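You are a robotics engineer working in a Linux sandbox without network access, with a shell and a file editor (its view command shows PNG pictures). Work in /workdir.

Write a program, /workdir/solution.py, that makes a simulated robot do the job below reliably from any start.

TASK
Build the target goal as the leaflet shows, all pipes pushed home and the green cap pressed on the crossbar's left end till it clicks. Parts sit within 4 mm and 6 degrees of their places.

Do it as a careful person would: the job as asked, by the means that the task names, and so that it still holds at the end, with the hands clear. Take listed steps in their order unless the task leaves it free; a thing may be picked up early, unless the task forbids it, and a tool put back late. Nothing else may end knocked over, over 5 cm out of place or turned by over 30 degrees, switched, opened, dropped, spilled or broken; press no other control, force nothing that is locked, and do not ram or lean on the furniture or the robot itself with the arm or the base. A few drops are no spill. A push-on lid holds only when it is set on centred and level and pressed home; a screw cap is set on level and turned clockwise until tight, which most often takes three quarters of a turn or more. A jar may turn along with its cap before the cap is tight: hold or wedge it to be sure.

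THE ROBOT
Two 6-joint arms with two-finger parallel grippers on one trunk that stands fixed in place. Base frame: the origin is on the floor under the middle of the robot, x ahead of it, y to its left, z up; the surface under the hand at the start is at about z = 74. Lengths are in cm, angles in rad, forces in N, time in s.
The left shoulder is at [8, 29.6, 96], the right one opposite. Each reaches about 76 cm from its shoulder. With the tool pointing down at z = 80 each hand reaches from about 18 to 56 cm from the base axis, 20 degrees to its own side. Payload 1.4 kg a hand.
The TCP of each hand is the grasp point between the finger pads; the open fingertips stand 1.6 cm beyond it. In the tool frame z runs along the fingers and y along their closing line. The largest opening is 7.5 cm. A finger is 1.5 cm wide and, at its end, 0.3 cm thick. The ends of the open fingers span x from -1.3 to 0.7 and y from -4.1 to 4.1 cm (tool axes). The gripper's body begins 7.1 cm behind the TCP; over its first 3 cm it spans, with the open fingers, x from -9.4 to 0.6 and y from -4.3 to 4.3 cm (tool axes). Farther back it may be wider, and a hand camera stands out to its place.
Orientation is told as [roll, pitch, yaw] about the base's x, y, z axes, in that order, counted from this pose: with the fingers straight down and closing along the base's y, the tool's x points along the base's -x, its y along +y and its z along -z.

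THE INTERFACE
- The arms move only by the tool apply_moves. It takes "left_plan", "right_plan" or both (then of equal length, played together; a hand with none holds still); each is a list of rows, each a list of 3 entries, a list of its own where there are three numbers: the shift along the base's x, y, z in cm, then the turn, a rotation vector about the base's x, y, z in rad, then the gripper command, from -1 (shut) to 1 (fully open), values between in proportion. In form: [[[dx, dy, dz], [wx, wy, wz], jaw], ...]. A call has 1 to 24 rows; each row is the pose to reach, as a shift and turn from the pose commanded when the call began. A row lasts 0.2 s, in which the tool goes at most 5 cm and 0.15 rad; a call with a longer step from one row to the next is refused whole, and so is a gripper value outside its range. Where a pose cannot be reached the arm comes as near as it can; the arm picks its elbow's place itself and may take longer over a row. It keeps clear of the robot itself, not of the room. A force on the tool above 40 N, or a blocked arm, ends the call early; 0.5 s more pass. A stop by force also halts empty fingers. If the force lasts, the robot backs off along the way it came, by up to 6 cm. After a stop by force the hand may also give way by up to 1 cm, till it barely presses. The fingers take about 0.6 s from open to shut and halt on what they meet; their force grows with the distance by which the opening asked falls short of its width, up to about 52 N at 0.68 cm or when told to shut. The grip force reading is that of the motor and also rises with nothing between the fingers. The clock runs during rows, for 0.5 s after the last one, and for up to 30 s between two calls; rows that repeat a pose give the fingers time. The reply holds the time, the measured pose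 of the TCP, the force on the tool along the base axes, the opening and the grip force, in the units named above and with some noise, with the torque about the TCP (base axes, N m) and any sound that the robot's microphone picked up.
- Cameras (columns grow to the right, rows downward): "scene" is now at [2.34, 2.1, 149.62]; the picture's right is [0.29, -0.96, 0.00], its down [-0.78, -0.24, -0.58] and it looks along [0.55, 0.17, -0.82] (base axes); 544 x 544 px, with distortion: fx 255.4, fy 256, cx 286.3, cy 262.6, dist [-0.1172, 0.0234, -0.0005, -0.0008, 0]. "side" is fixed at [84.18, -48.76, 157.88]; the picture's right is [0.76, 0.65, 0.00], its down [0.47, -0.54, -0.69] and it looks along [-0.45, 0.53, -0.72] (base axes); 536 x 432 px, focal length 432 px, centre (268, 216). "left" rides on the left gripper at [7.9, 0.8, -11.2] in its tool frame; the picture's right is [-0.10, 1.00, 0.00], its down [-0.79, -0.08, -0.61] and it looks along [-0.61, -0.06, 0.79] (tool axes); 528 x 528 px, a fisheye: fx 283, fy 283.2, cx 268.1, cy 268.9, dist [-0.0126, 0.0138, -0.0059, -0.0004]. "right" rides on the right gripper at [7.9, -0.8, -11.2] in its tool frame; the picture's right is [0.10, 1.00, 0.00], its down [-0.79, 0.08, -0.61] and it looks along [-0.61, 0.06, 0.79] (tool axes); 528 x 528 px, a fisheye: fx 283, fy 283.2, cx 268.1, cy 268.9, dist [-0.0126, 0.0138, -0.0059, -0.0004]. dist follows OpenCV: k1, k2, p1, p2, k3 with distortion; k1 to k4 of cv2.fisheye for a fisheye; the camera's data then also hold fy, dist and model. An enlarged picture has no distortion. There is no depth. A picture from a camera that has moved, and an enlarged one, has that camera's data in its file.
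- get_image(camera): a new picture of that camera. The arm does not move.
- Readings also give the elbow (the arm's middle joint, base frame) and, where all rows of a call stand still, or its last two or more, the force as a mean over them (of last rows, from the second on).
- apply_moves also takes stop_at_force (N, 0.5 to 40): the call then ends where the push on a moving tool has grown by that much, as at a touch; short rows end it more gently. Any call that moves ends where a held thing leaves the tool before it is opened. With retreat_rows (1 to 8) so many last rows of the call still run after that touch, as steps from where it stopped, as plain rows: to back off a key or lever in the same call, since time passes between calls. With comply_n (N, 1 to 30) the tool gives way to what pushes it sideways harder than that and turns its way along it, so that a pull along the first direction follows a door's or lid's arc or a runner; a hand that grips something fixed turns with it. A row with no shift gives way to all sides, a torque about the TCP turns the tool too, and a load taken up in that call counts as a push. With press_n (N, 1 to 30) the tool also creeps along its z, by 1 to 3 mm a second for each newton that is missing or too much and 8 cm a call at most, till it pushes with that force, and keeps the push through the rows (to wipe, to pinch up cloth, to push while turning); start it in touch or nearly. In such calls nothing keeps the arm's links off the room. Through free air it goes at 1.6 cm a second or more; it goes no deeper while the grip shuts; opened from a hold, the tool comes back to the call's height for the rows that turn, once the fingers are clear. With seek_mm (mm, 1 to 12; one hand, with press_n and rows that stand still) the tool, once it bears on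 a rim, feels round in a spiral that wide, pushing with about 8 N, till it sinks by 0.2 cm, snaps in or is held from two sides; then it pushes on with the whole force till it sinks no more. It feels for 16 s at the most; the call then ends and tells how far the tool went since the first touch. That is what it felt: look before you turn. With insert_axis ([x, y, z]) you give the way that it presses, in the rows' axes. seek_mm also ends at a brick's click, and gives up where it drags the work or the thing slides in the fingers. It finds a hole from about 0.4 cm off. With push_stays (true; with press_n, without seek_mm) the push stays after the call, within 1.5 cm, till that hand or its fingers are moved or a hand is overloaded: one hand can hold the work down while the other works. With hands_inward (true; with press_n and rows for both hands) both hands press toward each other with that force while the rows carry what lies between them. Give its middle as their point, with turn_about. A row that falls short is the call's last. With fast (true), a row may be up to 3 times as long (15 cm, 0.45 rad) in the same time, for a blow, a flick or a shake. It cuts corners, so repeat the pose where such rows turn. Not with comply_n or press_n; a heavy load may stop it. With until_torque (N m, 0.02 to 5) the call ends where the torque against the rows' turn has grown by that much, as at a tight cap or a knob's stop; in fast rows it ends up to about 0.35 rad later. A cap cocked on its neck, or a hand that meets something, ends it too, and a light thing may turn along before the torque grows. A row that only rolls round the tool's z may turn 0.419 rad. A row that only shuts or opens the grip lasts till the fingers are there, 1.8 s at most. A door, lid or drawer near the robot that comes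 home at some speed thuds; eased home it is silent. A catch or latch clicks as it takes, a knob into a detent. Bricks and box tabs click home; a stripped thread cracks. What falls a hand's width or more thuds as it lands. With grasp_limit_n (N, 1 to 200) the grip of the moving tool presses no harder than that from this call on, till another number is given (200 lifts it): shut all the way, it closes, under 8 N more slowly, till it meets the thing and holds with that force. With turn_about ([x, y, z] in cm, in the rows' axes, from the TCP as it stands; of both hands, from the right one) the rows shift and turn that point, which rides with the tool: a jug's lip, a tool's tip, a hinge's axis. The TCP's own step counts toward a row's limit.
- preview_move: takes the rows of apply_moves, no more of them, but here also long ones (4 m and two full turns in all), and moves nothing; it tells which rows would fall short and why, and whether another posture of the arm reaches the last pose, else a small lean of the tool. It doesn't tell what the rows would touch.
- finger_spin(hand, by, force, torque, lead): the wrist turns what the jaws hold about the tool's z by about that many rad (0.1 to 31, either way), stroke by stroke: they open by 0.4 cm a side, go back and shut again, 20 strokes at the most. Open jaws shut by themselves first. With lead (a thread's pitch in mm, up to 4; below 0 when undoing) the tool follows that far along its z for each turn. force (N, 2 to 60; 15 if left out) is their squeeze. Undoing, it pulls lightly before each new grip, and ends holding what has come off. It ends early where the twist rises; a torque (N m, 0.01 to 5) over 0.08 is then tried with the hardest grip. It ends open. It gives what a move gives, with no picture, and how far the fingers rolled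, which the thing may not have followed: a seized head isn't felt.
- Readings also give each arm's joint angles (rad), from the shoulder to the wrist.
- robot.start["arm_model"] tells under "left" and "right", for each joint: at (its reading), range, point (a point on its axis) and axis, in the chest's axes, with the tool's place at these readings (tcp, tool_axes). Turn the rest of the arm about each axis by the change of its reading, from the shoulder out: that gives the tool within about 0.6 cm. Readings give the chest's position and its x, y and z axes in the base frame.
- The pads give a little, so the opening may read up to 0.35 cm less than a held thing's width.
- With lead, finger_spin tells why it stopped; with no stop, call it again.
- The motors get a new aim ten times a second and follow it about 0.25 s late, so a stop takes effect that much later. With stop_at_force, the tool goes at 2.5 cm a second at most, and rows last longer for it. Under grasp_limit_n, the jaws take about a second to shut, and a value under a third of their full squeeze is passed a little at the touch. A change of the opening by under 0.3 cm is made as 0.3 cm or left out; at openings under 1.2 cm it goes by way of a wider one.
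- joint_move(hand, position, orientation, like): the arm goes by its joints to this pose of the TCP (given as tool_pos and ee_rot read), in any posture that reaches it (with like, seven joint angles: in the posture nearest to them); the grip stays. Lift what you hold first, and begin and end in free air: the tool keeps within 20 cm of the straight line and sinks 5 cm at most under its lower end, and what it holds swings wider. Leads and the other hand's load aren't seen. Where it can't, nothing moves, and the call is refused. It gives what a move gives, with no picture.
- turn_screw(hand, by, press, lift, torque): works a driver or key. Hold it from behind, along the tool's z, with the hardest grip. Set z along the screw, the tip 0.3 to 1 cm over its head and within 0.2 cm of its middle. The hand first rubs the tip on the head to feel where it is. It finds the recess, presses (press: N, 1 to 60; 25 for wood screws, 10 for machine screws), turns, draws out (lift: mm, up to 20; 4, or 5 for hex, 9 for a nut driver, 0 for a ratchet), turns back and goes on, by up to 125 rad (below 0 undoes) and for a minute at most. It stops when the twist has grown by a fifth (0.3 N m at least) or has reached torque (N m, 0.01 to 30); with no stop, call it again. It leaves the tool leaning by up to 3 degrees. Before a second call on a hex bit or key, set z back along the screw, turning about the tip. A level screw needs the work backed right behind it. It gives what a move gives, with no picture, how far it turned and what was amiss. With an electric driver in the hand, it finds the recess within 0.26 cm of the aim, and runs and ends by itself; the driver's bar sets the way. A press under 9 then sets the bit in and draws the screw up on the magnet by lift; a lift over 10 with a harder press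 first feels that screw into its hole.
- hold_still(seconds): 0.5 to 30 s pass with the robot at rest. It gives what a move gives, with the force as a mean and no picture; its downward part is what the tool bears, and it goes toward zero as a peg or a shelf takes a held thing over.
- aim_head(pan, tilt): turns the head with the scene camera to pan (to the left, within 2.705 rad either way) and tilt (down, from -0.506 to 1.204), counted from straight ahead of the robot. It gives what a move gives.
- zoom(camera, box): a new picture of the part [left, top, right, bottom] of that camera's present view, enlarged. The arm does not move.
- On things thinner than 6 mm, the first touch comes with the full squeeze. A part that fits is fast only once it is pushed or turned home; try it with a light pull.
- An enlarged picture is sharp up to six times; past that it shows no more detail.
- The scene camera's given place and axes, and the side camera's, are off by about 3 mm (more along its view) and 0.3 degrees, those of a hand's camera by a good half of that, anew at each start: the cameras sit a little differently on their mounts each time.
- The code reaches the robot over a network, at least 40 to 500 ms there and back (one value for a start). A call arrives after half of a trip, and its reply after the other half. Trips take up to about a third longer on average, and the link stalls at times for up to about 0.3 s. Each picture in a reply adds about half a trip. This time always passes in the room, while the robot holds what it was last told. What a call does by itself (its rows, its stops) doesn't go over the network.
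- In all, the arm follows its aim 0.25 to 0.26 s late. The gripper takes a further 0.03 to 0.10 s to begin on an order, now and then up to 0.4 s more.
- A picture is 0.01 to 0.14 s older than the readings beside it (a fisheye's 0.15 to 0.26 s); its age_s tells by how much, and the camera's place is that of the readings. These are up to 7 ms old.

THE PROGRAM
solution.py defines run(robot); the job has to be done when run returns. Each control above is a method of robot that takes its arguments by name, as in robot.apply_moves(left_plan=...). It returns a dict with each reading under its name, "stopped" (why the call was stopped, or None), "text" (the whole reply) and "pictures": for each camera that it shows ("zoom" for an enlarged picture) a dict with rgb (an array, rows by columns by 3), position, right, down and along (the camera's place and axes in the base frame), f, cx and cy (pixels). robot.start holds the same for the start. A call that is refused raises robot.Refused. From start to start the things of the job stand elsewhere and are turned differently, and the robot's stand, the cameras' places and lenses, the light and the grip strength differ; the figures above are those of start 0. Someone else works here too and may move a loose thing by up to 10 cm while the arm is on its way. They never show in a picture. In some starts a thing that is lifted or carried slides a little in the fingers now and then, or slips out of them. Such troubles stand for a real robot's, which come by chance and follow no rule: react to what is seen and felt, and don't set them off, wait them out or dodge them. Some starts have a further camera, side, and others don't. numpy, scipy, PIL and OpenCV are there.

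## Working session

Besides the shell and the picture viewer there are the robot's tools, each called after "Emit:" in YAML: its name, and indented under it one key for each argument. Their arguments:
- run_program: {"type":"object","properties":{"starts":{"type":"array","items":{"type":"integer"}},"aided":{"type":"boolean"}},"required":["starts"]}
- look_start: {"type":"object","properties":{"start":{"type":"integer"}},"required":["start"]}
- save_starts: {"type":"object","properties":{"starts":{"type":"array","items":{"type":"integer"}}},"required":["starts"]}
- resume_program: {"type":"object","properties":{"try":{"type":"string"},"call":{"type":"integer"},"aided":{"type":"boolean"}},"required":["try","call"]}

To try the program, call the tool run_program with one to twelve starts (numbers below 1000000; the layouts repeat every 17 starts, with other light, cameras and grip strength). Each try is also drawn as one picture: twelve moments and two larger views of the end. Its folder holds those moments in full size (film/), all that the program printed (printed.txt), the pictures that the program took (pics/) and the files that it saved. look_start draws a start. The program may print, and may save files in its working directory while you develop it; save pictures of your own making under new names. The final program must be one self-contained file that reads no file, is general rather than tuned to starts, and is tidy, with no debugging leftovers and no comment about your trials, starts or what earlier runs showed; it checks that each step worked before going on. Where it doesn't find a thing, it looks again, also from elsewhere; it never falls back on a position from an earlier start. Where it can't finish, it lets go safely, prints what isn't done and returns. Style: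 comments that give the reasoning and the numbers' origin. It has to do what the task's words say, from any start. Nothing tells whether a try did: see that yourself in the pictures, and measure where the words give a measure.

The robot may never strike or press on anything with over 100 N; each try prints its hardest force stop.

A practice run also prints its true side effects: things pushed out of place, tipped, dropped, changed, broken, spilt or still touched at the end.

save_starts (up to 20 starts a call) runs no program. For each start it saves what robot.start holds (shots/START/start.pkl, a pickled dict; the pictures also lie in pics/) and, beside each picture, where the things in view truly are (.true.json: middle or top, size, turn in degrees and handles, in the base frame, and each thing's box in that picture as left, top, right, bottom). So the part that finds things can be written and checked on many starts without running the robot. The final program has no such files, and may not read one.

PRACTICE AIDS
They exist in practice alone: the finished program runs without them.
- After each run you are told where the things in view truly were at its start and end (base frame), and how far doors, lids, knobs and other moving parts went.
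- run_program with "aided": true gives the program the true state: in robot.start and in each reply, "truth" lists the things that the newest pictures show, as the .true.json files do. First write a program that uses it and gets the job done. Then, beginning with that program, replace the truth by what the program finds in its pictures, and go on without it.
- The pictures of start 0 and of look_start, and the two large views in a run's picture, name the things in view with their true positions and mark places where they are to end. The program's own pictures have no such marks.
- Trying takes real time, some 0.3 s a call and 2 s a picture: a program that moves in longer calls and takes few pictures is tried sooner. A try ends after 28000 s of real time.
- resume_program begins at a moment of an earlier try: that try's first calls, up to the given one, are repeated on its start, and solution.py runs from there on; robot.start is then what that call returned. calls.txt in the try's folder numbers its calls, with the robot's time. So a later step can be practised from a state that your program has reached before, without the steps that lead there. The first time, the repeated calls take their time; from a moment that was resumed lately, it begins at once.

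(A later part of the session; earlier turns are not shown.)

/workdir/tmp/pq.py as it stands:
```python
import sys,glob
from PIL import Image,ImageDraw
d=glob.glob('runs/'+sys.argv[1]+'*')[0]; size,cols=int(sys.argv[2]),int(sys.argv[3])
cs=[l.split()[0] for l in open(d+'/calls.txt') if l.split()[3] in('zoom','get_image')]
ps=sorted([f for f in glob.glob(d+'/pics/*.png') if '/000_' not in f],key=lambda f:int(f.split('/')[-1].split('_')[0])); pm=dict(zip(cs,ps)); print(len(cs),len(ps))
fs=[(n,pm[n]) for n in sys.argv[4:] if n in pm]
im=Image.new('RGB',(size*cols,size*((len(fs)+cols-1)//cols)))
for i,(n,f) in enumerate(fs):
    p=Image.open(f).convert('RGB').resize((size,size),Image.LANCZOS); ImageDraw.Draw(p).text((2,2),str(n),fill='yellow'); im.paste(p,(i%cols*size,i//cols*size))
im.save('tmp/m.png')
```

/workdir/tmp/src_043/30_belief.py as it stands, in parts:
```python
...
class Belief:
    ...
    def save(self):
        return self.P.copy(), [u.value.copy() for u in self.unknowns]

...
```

View /workdir/tmp/m.png

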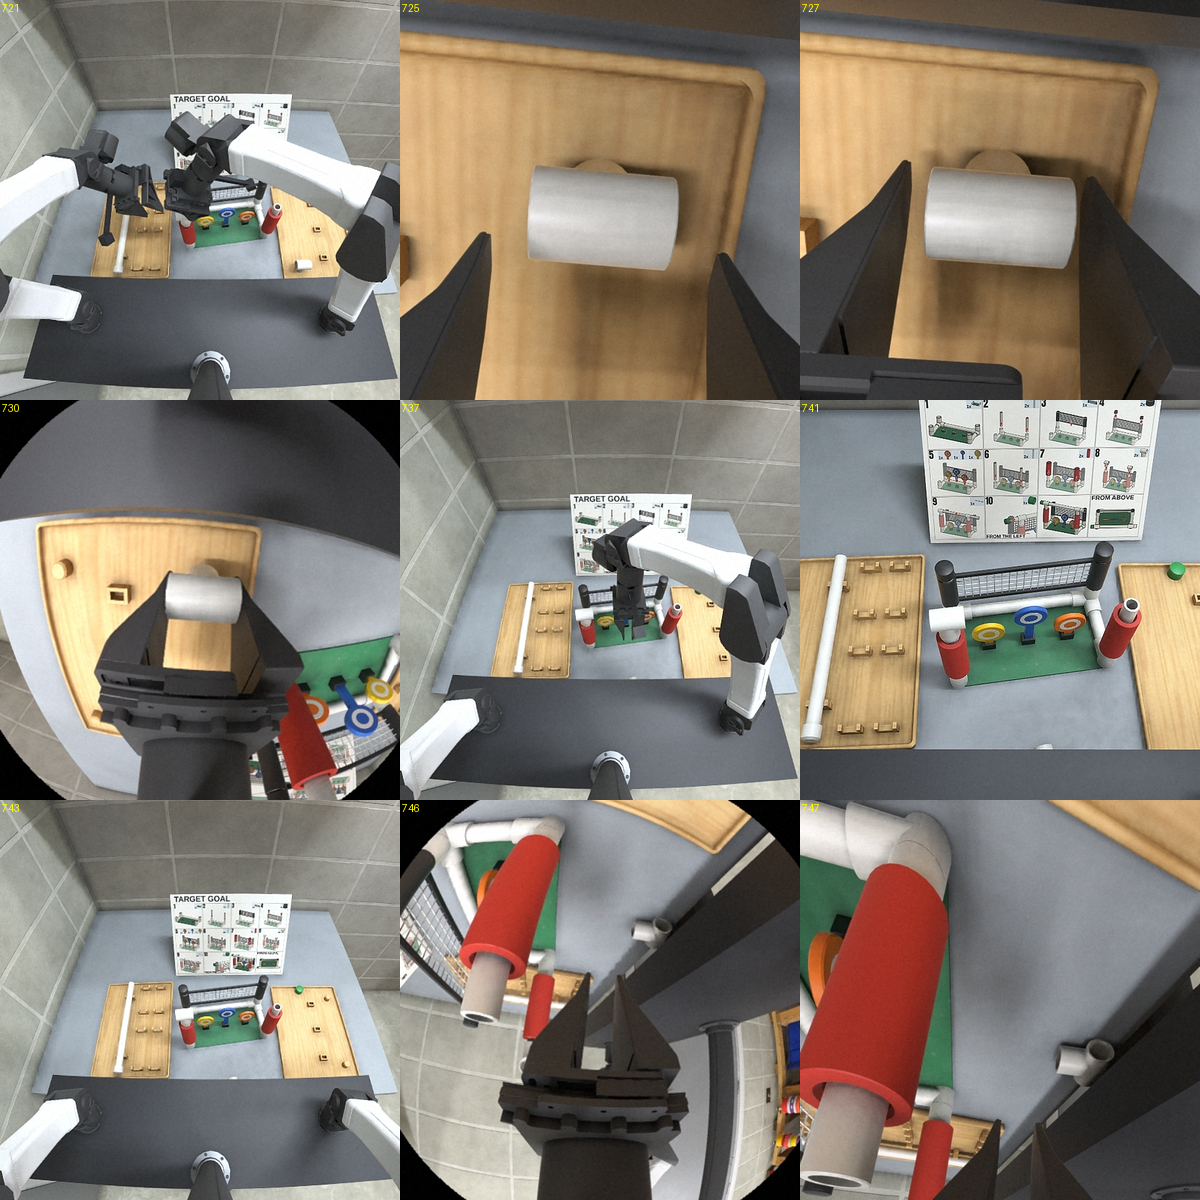

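```bash
cd /workdir && cat tmp/ev.py; python3 tmp/ev.py <<'EOF'
178 44.8 -5.4 nan 51.8 6.5 49.7 -18.4 39.9 7.5 37.7 -17.2 38.8 -5.2
179 55.1 -5.2 nan 61.0 7.4 61.3 -17.6 48.8 7.3 49.2 -17.8 49.0 -5.4
182 53.6 9.9 nan 62.5 20.5 56.3 -3.7 50.8 23.5 44.6 -0.6 47.7 11.3
185 44.0 -4.6 nan 52.6 6.4 47.2 -18.1 40.7 8.9 35.4 -15.5 38.0 -3.5
187 54.4 10.5 nan 59.3 23.4 61.5 -1.4 47.4 22.4 49.4 -2.5 48.4 9.9
189 38.0 -0.7 nan 46.0 10.7 42.0 -14.0 34.1 12.6 29.9 -12.0 32.0 0.1
194 58.7 -6.1 nan 64.8 6.3 64.6 -18.7 52.7 6.4 52.6 -18.6 52.6 -6.2
EOF
python3 - <<'EOF'
import glob
from PIL import Image,ImageDraw
ds=[d for d in sorted(glob.glob('runs/043*')) if '192' not in d]
im=Image.new('RGB',(4*400,800))
for i,d in enumerate(ds):
    f=max(glob.glob(d+'/pics/*.png'),key=lambda f:int(f.split('/')[-1].split('_')[0]))
    p=Image.open(f).convert('RGB').resize((400,400),Image.LANCZOS); ImageDraw.Draw(p).text((2,2),d[-3:],fill='red'); im.paste(p,(i%4*400,i//4*400))
im.save('tmp/m.png')
EOF
grep -B3 joint_move runs/043_start18[79]/calls.txt runs/043_start192/calls.txt | cut -d/ -f2- | tr '\n' ';'
```

```text
import numpy as np,sys
np.set_printoptions(precision=2,suppress=True)
# line: start frame(x y) yaw|nan capL capR teeL teeR bar
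for l in sys.stdin:
    v=[float(x) for x in l.replace(',',' ').split()]
    if not v: continue
    n,f,yaw,p=v[0],np.array(v[1:3]),v[3],np.array(v[4:]).reshape(-1,2)
    if np.isnan(yaw): y=p[0]-p[1]; y/=np.linalg.norm(y)
    else: a=np.radians(yaw+90); y=np.array([-np.sin(a),np.cos(a)])
    R=np.array([[y[1],-y[0]],y]); q=(p-f)@R.T-np.array([(6,12.5),(6,-12.5),(-6,12.5),(-6,-12.5),(-6,-.12)])
    print(int(n),*q,'max %.2f'%np.linalg.norm(q,axis=1).max())
178 [-0.02 -0.05] [-0.02 -0.04] [ 0.03 -0.06] [-0.08  0.15] [ 0.   -0.18] max 0.18
179 [0.05 0.03] [0.05 0.03] [-0.15  0.07] [-0.05 -0.03] [-0.1  -0.01] max 0.17
182 [-0.01 -0.02] [-0.01 -0.  ] [-0.09 -0.02] [-0.11  0.09] [-0.06  0.01] max 0.15
185 [0.03 0.09] [0.03 0.01] [-0.13 -0.03] [-0.05  0.  ] [-0.1 -0.1] max 0.14
187 [ 0.02 -0.08] [0.02 0.02] [ 0.08 -0.03] [-0.13 -0.01] [-0.03  0.05] max 0.13
189 [0.07 0.03] [0.07 0.01] [0.02 0.01] [-0.19  0.05] [-0.05 -0.05] max 0.20
194 [ 0.   -0.05] [ 0.   -0.05] [-0.1  -0.05] [ 0.   -0.05] [-0.1  -0.03] max 0.11
043_start187/calls.txt-90 240.8 s get_image;043_start187/calls.txt-91 247.6 s apply_moves;043_start187/calls.txt-92 249.5 s apply_moves;043_start187/calls.txt:93 250.6 s joint_move;--;043_start189/calls.txt-443 816.8 s apply_moves;043_start189/calls.txt-444 817.0 s get_image;043_start189/calls.txt-445 818.0 s zoom;043_start189/calls.txt:446 819.6 s joint_move;--;043_start192/calls.txt-730 1437.5 s get_image;043_start192/calls.txt-731 1444.7 s apply_moves;043_start192/calls.txt-732 1445.4 s apply_moves;043_start192/calls.txt:733 1446.4 s joint_move;--;043_start192/calls.txt-819 1728.3 s zoom;043_start192/calls.txt-820 1739.1 s apply_moves;043_start192/calls.txt-821 1739.4 s get_image;043_start192/calls.txt:822 1741.0 s joint_move;
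```

View /workdir/tmp/m.png

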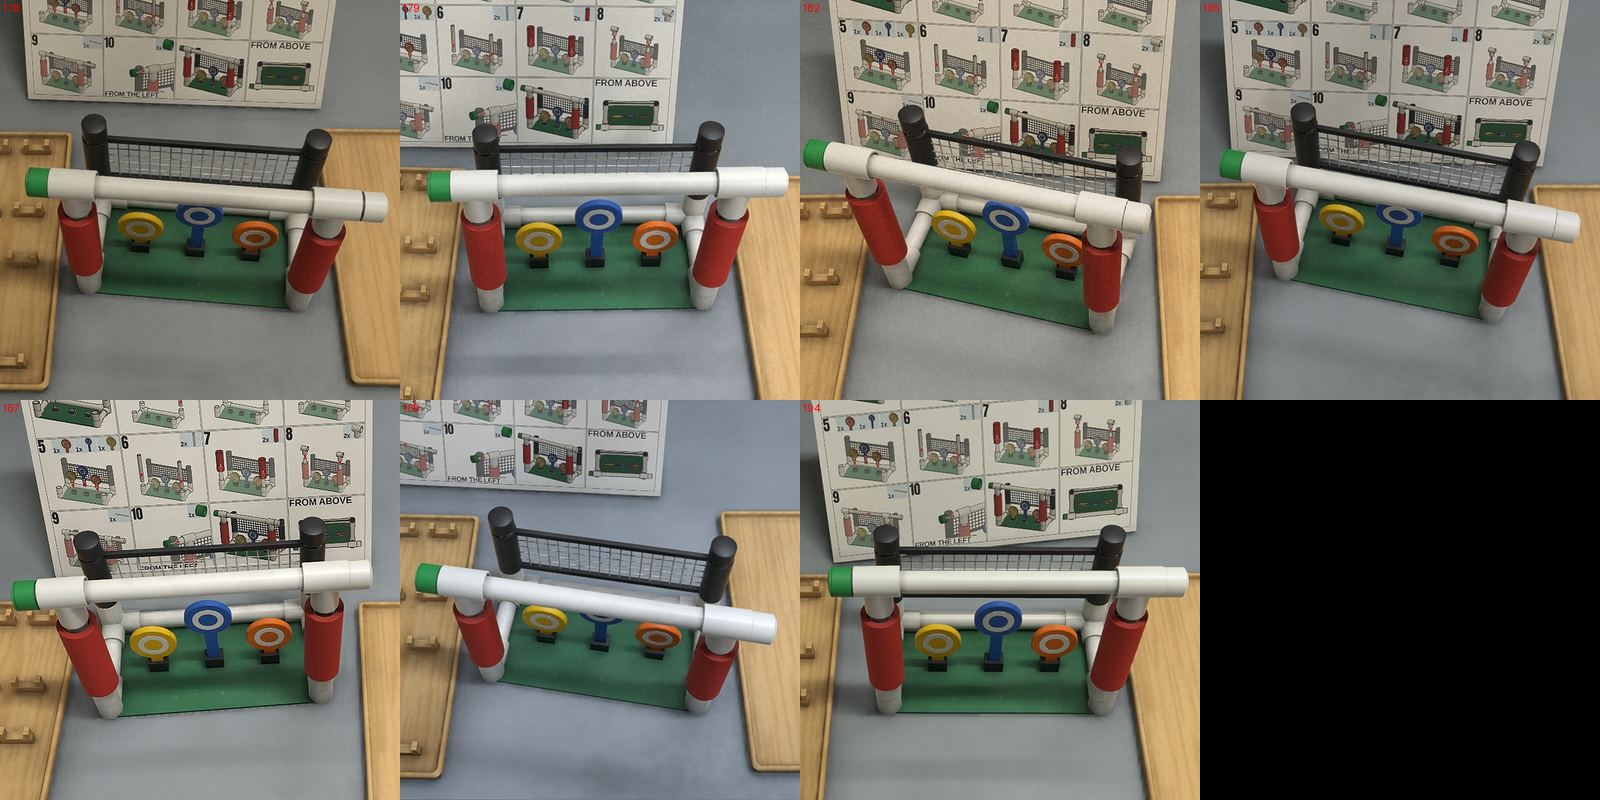

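Emit:
run_program:
  starts: [184,186,188,193]

```text
start 184: the program ran to its end; ended at 1811 s after 1038 calls; force stops 0; side effects: none; picture: runs/044_start184/film.png
truly, at the start (base frame, cm): goal frame middle [46.5, 4.9, 76.9], turned -99.0 degrees; long pipe middle [38.6, 32.4, 76.9], turned -91.0 degrees; short pipe middle [57.1, 32.1, 76.9], turned -91.0 degrees; post pad middle [38.3, 51.3, 79.5], turned 27.0 degrees; tee fitting middle [31.8, -18.0, 77.3], turned -90.0 degrees; slip cap middle [46.3, -18.0, 75.7], turned -90.0 degrees; long pipe middle [38.5, 26.9, 76.9], turned -91.0 degrees; short pipe middle [57.0, 26.6, 76.9], turned -91.0 degrees; post pad middle [49.7, 52.3, 79.5], turned 68.0 degrees; tee fitting middle [39.3, -18.0, 77.3], turned -90.0 degrees; slip cap middle [48.5, -23.9, 75.7], turned 111.0 degrees; net panel middle [44.8, -33.5, 78.6], turned 0.0 degrees; yellow target middle [44.8, -26.5, 78.4], turned -90.0 degrees; blue target middle [54.8, -26.5, 80.4], turned -90.0 degrees; orange target middle [34.8, -26.5, 78.4], turned -90.0 degrees; crossbar middle [47.2, 37.8, 76.9], turned -91.0 degrees
truly, at the end (base frame, cm): goal frame middle [46.5, 4.9, 76.9], turned -99.0 degrees; long pipe middle [38.7, -6.5, 85.4], turned 118.0 degrees; short pipe middle [50.6, -8.3, 83.4], turned -55.0 degrees; post pad middle [42.3, 18.2, 85.4], turned -27.0 degrees; tee fitting middle [42.4, 18.2, 94.2], turned -98.0 degrees; slip cap middle [54.3, 16.3, 89.2], turned -113.0 degrees; long pipe middle [42.4, 18.2, 85.4], turned 147.0 degrees; short pipe middle [54.3, 16.4, 83.4], turned 145.0 degrees; post pad middle [38.7, -6.5, 85.4], turned -16.0 degrees; tee fitting middle [38.6, -6.4, 94.2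], turned -99.0 degrees; slip cap middle [50.6, -8.3, 89.2], turned -174.0 degrees; net panel middle [52.5, 4.0, 83.9], turned 81.0 degrees; yellow target middle [47.0, 11.7, 78.2], turned -99.0 degrees; blue target middle [45.9, 5.0, 80.2], turned -99.0 degrees; orange target middle [44.9, -1.7, 78.2], turned -99.0 degrees; crossbar middle [40.5, 5.8, 95.3], turned 171.0 degrees
The goal is built, and the green cap has clicked.

start 186: the program ran to its end; ended at 2131 s after 1052 calls; force stops 0; side effects: none; picture: runs/044_start186/film.png
truly, at the start (base frame, cm): goal frame middle [54.8, -5.1, 76.9], turned -89.0 degrees; long pipe middle [41.3, 22.6, 76.9], turned -90.0 degrees; short pipe middle [59.8, 22.6, 76.9], turned -90.0 degrees; post pad middle [36.9, 33.7, 80.1], turned 73.0 degrees; tee fitting middle [36.8, -28.0, 77.3], turned -90.0 degrees; slip cap middle [53.3, -33.9, 75.7], turned -104.0 degrees; long pipe middle [41.3, 17.1, 76.9], turned -90.0 degrees; short pipe middle [59.8, 17.1, 76.9], turned -90.0 degrees; post pad middle [51.8, 41.7, 79.5], turned -112.0 degrees; tee fitting middle [44.3, -28.0, 77.3], turned -90.0 degrees; slip cap middle [57.3, -28.0, 75.7], turned -90.0 degrees; net panel middle [49.2, -50.3, 78.0], turned 176.0 degrees; yellow target middle [49.8, -36.5, 78.4], turned -90.0 degrees; blue target middle [59.8, -36.5, 80.4], turned -90.0 degrees; orange target middle [39.8, -36.5, 78.4], turned -90.0 degrees; crossbar middle [49.8, 28.1, 76.9], turned -90.0 degrees
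truly, at the end (base frame, cm): goal frame middle [54.8, -5.1, 76.9], turned -89.0 degrees; long pipe middle [49.0, -17.8, 85.4], turned 79.0 degrees; short pipe middle [61.0, -17.5, 83.4], turned -119.0 degrees; post pad middle [48.6, 7.3, 85.4], turned -19.0 degrees; tee fitting middle [49.0, -17.8, 94.2], turned -89.0 degrees; slip cap middle [61.1, -17.5, 89.2], turned -130.0 degrees; long pipe middle [48.6, 7.3, 85.4], turned 141.0 degrees; short pipe middle [60.6, 7.5, 83.4], turned 5.0 degrees; post pad middle [49.0, -17.7, 85.4], turned -171.0 degrees; tee fitting middle [48.6, 7.3, 94.2], turned -89.0 degrees; slip cap middle [60.6, 7.4, 89.2], turned -71.0 degrees; net panel middle [60.8, -5.0, 83.9], turned -89.0 degrees; yellow target middle [54.2, 1.7, 78.2], turned -89.0 degrees; blue target middle [54.3, -5.1, 80.2], turned -89.0 degrees; orange target middle [54.4, -11.9, 78.2], turned -89.0 degrees; crossbar middle [48.8, -5.5, 95.3], turned -179.0 degrees
The goal is built, and the green cap has clicked.

start 188: the program ran to its end; ended at 1785 s after 1072 calls; force stops 0; side effects: none; picture: runs/044_start188/film.png
truly, at the start (base frame, cm): goal frame middle [45.8, -0.7, 76.9], turned -83.0 degrees; long pipe middle [32.4, 27.4, 76.9], turned -91.0 degrees; short pipe middle [50.9, 27.1, 76.9], turned -91.0 degrees; post pad middle [48.4, 45.7, 79.5], turned -2.0 degrees; tee fitting middle [26.8, -23.0, 77.3], turned -90.0 degrees; slip cap middle [45.6, -29.8, 75.7], turned 162.0 degrees; long pipe middle [32.3, 21.9, 76.9], turned -91.0 degrees; short pipe middle [50.8, 21.6, 76.9], turned -91.0 degrees; post pad middle [32.0, 39.2, 80.1], turned -34.0 degrees; tee fitting middle [34.3, -23.0, 77.3], turned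 -90.0 degrees; slip cap middle [47.3, -23.0, 75.7], turned -90.0 degrees; net panel middle [43.9, -45.5, 78.0], turned -175.0 degrees; yellow target middle [39.8, -31.5, 78.4], turned -90.0 degrees; blue target middle [49.8, -31.5, 80.4], turned -90.0 degrees; orange target middle [29.8, -31.5, 78.4], turned -90.0 degrees; crossbar middle [41.0, 32.7, 76.9], turned -91.0 degrees
truly, at the end (base frame, cm): goal frame middle [45.8, -0.6, 76.9], turned -83.0 degrees; long pipe middle [41.4, -13.8, 85.4], turned -86.0 degrees; short pipe middle [53.3, -12.3, 83.4], turned -57.0 degrees; post pad middle [41.3, -13.8, 85.4], turned -71.0 degrees; tee fitting middle [41.4, -13.8, 94.2], turned 98.0 degrees; slip cap middle [53.3, -12.3, 89.2], turned -67.0 degrees; long pipe middle [38.1, 11.0, 85.4], turned -166.0 degrees; short pipe middle [50.1, 12.5, 83.4], turned 147.0 degrees; post pad middle [38.2, 11.0, 85.4], turned -123.0 degrees; tee fitting middle [38.0, 10.9, 94.2], turned -83.0 degrees; slip cap middle [50.2, 12.6, 89.2], turned 0.0 degrees; net panel middle [51.7, 0.2, 83.9], turned -83.0 degrees; yellow target middle [44.4, 6.0, 78.2], turned -83.0 degrees; blue target middle [45.2, -0.7, 80.2], turned -83.0 degrees; orange target middle [46.1, -7.5, 78.2], turned 97.0 degrees; crossbar middle [39.7, -1.6, 95.4], turned 8.0 degrees
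The goal is built, and the green cap has clicked.

start 193: the program ran to its end; ended at 1876 s after 1004 calls; force stops 0; side effects: none; picture: runs/044_start193/film.png
truly, at the start (base frame, cm): goal frame middle [46.9, -5.8, 76.9], turned -92.0 degrees; long pipe middle [29.9, 22.2, 76.9], turned -90.0 degrees; short pipe middle [48.4, 22.4, 76.9], turned -90.0 degrees; post pad middle [41.5, 41.3, 79.5], turned 1.0 degrees; tee fitting middle [26.8, -28.0, 77.3], turned -90.0 degrees; slip cap middle [41.3, -28.0, 75.7], turned -90.0 degrees; long pipe middle [29.9, 16.7, 76.9], turned -90.0 degrees; short pipe middle [48.4, 16.9, 76.9], turned -90.0 degrees; post pad middle [40.3, 33.1, 80.1], turned 1.0 degrees; tee fitting middle [34.3, -28.0, 77.3], turned -90.0 degrees; slip cap middle [45.6, -34.4, 75.7], turned 127.0 degrees; net panel middle [39.8, -43.5, 78.6], turned 0.0 degrees; yellow target middle [39.8, -36.5, 78.4], turned -90.0 degrees; blue target middle [49.8, -36.5, 80.4], turned -90.0 degrees; orange target middle [29.8, -36.5, 78.4], turned -90.0 degrees; crossbar middle [38.3, 27.8, 76.9], turned -90.0 degrees
truly, at the end (base frame, cm): goal frame middle [46.9, -5.8, 76.9], turned -92.0 degrees; long pipe middle [40.5, -18.1, 85.4], turned -96.0 degrees; short pipe middle [52.5, -18.5, 83.4], turned 57.0 degrees; post pad middle [40.5, -18.1, 85.4], turned -106.0 degrees; tee fitting middle [40.5, -18.1, 94.2], turned 88.0 degrees; slip cap middle [53.4, 6.5, 89.2], turned -114.0 degrees; long pipe middle [41.3, 6.9, 85.4], turned -171.0 degrees; short pipe middle [53.3, 6.5, 83.4], turned 138.0 degrees; post pad middle [41.4, 6.9, 85.4], turned -88.0 degrees; tee fitting middle [41.2, 6.9, 94.2], turned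 -92.0 degrees; slip cap middle [52.5, -18.5, 89.2], turned 127.0 degrees; net panel middle [52.9, -6.0, 83.9], turned 88.0 degrees; yellow target middle [46.6, 1.0, 78.2], turned -92.0 degrees; blue target middle [46.4, -5.8, 80.2], turned -92.0 degrees; orange target middle [46.2, -12.6, 78.2], turned 88.0 degrees; crossbar middle [40.8, -5.7, 95.3], turned -2.0 degrees
The goal is built, and the green cap has clicked.
```

```bash
cd /workdir && python3 tmp/ev.py <<'EOF'
184 46.5 4.9 nan 54.3 16.3 50.6 -8.3 42.4 18.2 38.6 -6.4 40.5 5.8
186 54.8 -5.1 nan 60.6 7.4 61.1 -17.5 48.6 7.3 49.0 -17.8 48.8 -5.5
188 45.8 -0.6 nan 50.2 12.6 53.3 -12.3 38.0 10.9 41.4 -13.8 39.7 -1.6
193 46.9 -5.8 nan 53.4 6.5 52.5 -18.5 41.2 6.9 40.5 -18.1 40.8 -5.7
EOF
python3 - <<'EOF'
import glob
from PIL import Image,ImageDraw
ds=sorted(glob.glob('runs/044*'))
im=Image.new('RGB',(4*400,400))
for i,d in enumerate(ds):
    f=max(glob.glob(d+'/pics/*.png'),key=lambda f:int(f.split('/')[-1].split('_')[0]))
    p=Image.open(f).convert('RGB').resize((400,400),Image.LANCZOS); ImageDraw.Draw(p).text((2,2),d[-3:],fill='red'); im.paste(p,(i%4*400,i//4*400))
im.save('tmp/m2.png')
EOF
grep joint_move runs/044*/calls.txt; cmp solution.py runs/044_start193/solution.py && cmp solution.py runs/043_start178/solution.py && echo same
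sed -n 84,104p runs/043_start187/calls.txt | awk '{printf "%s:%s ",$1,substr($4,1,3)}'; echo; sed -n 430,462p runs/043_start189/calls.txt | awk '{printf "%s:%s ",$1,substr($4,1,3)}'; echo
python3 - 043_start187 320 5 $(seq 88 104) < tmp/pq.py; cp tmp/m.png tmp/m3.png; python3 - 043_start189 320 5 $(seq 430 456) < tmp/pq.py
```

```text
184 [ 0.02 -0.07] [0.02 0.06] [-0.03  0.04] [-0.13  0.15] [-0.07  0.12] max 0.20
186 [ 0.05 -0.12] [ 0.05 -0.02] [0.05 0.02] [-0.05 -0.08] [-0.01 -0.16] max 0.16
188 [-0.    0.06] [-0.   -0.04] [-0.32 -0.12] [ 0.   -0.06] [-0.18 -0.12] max 0.34
193 [0.05 0.03] [0.05 0.01] [-0.15 -0.01] [ 0.05 -0.02] [-0.1  0. ] max 0.15
same
84:app 85:get 86:app 87:get 88:app 89:app 90:get 91:app 92:app 93:joi 94:app 95:app 96:app 97:get 98:zoo 99:app 100:app 101:zoo 102:zoo 103:zoo 104:get 
430:app 431:app 432:app 433:app 434:zoo 435:get 436:app 437:get 438:app 439:app 440:app 441:get 442:app 443:app 444:get 445:zoo 446:joi 447:app 448:app 449:app 450:app 451:get 452:app 453:app 454:get 455:zoo 456:zoo 457:app 458:zoo 459:zoo 460:app 461:zoo 462:zoo 
498 498
442 442
```

View /workdir/tmp/m2.png

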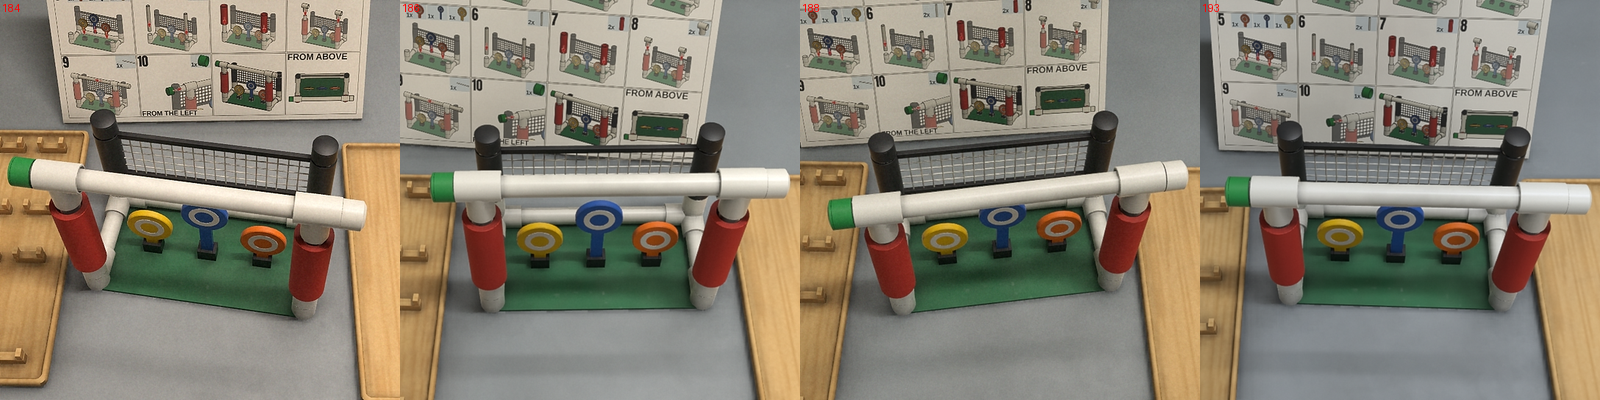

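View /workdir/tmp/m3.png

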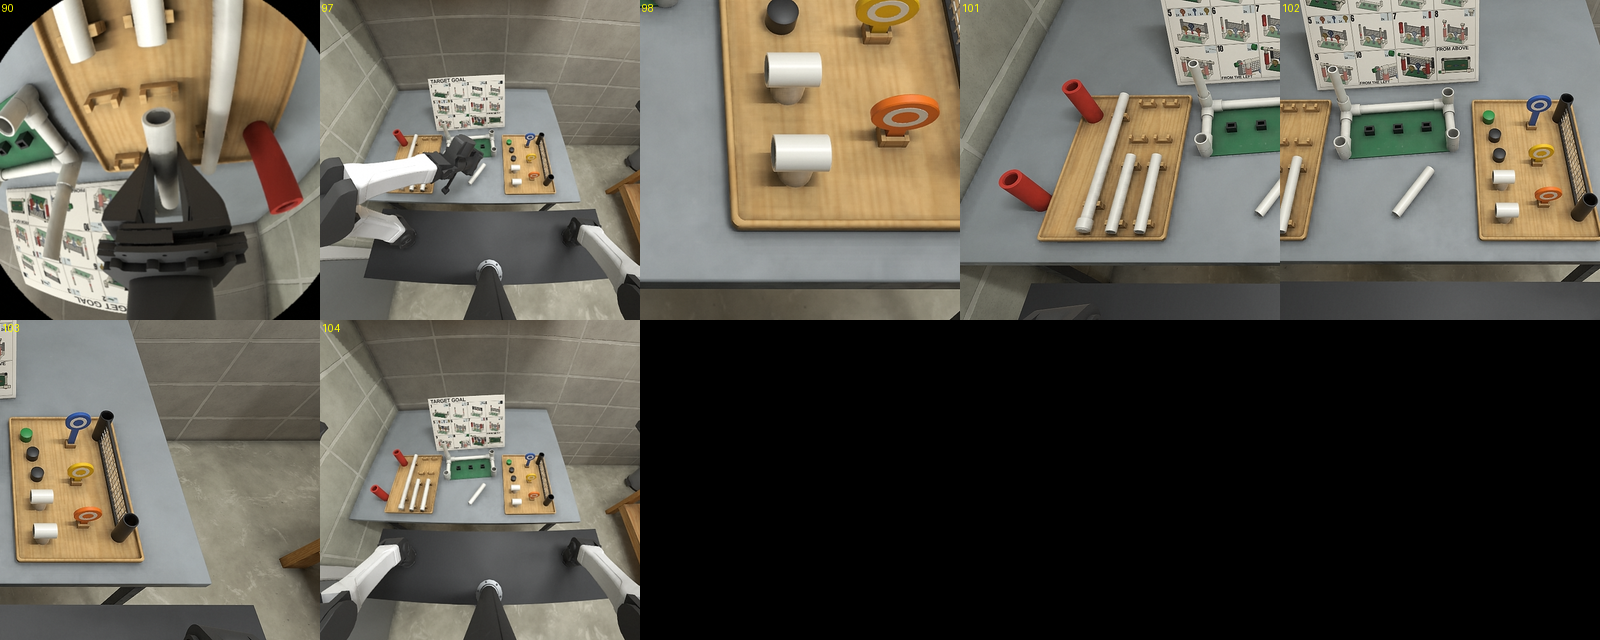

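View /workdir/tmp/m.png

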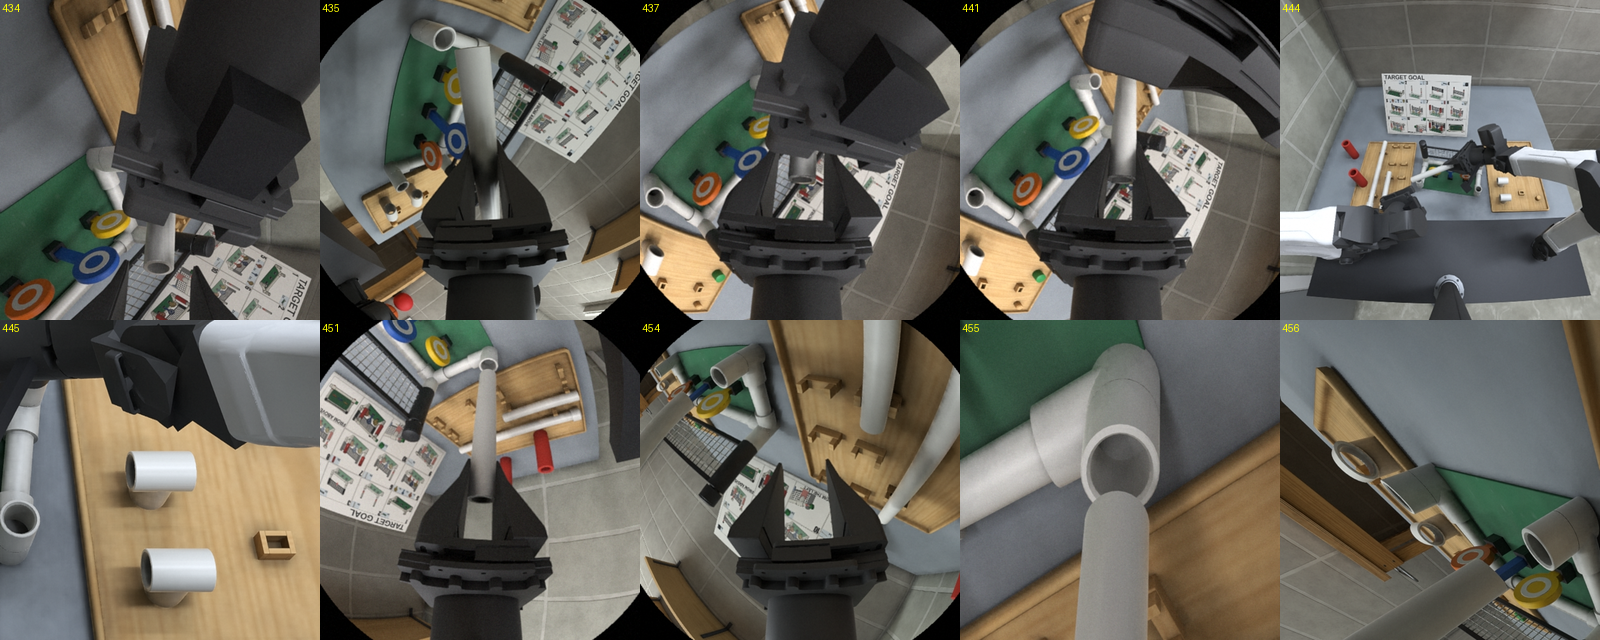

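```bash
cd /workdir && python3 - <<'EOF'
import glob,json
from PIL import Image,ImageDraw
out=[]
for d in sorted(glob.glob('runs/04[34]*')):
    L=[l.split() for l in open(d+'/calls.txt')]
    cs=[int(l[0]) for l in L if l[3] in('zoom','get_image')]
    ps=sorted([f for f in glob.glob(d+'/pics/*.png') if '/000_' not in f],key=lambda f:int(f.split('/')[-1].split('_')[0])); pm=dict(zip(cs,ps))
    head=lambda n: n in pm and json.load(open(pm[n][:-3]+'json'))['position'][2]>140
    s=[n for n in cs if n>12 and 'scene' in pm[n] and all(head(n-k) and 'zoom' in pm[n-k] for k in (1,2,3))]
    if '192' in d: s=[n for n in s if n<730]
    print(d,s); out+=[(d[-3:],n,pm[n]) for n in s]
im=Image.new('RGB',(4*400,260*((len(out)+3)//4)))
for i,(d,n,f) in enumerate(out):
    p=Image.open(f).convert('RGB').crop((110,150,450,371)).resize((400,260),Image.LANCZOS); ImageDraw.Draw(p).text((2,2),'%s #%d'%(d,n),fill='yellow'); im.paste(p,(i%4*400,i//4*260))
im.save('tmp/m.png')
EOF
```

```text
runs/043_start178 []
runs/043_start179 []
runs/043_start182 []
runs/043_start185 []
runs/043_start187 [104, 115]
runs/043_start189 []
runs/043_start192 []
runs/043_start194 []
runs/044_start184 [680]
runs/044_start186 [719]
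runs/044_start188 []
runs/044_start193 []
```

View /workdir/tmp/m.png

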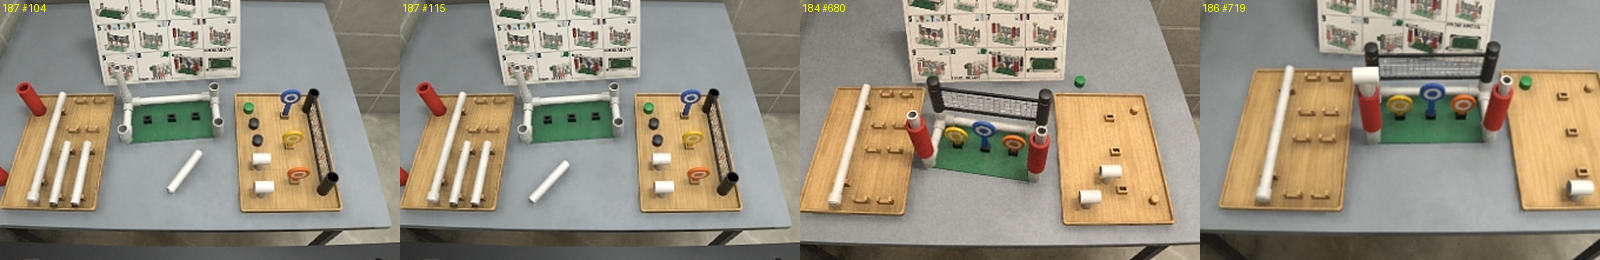

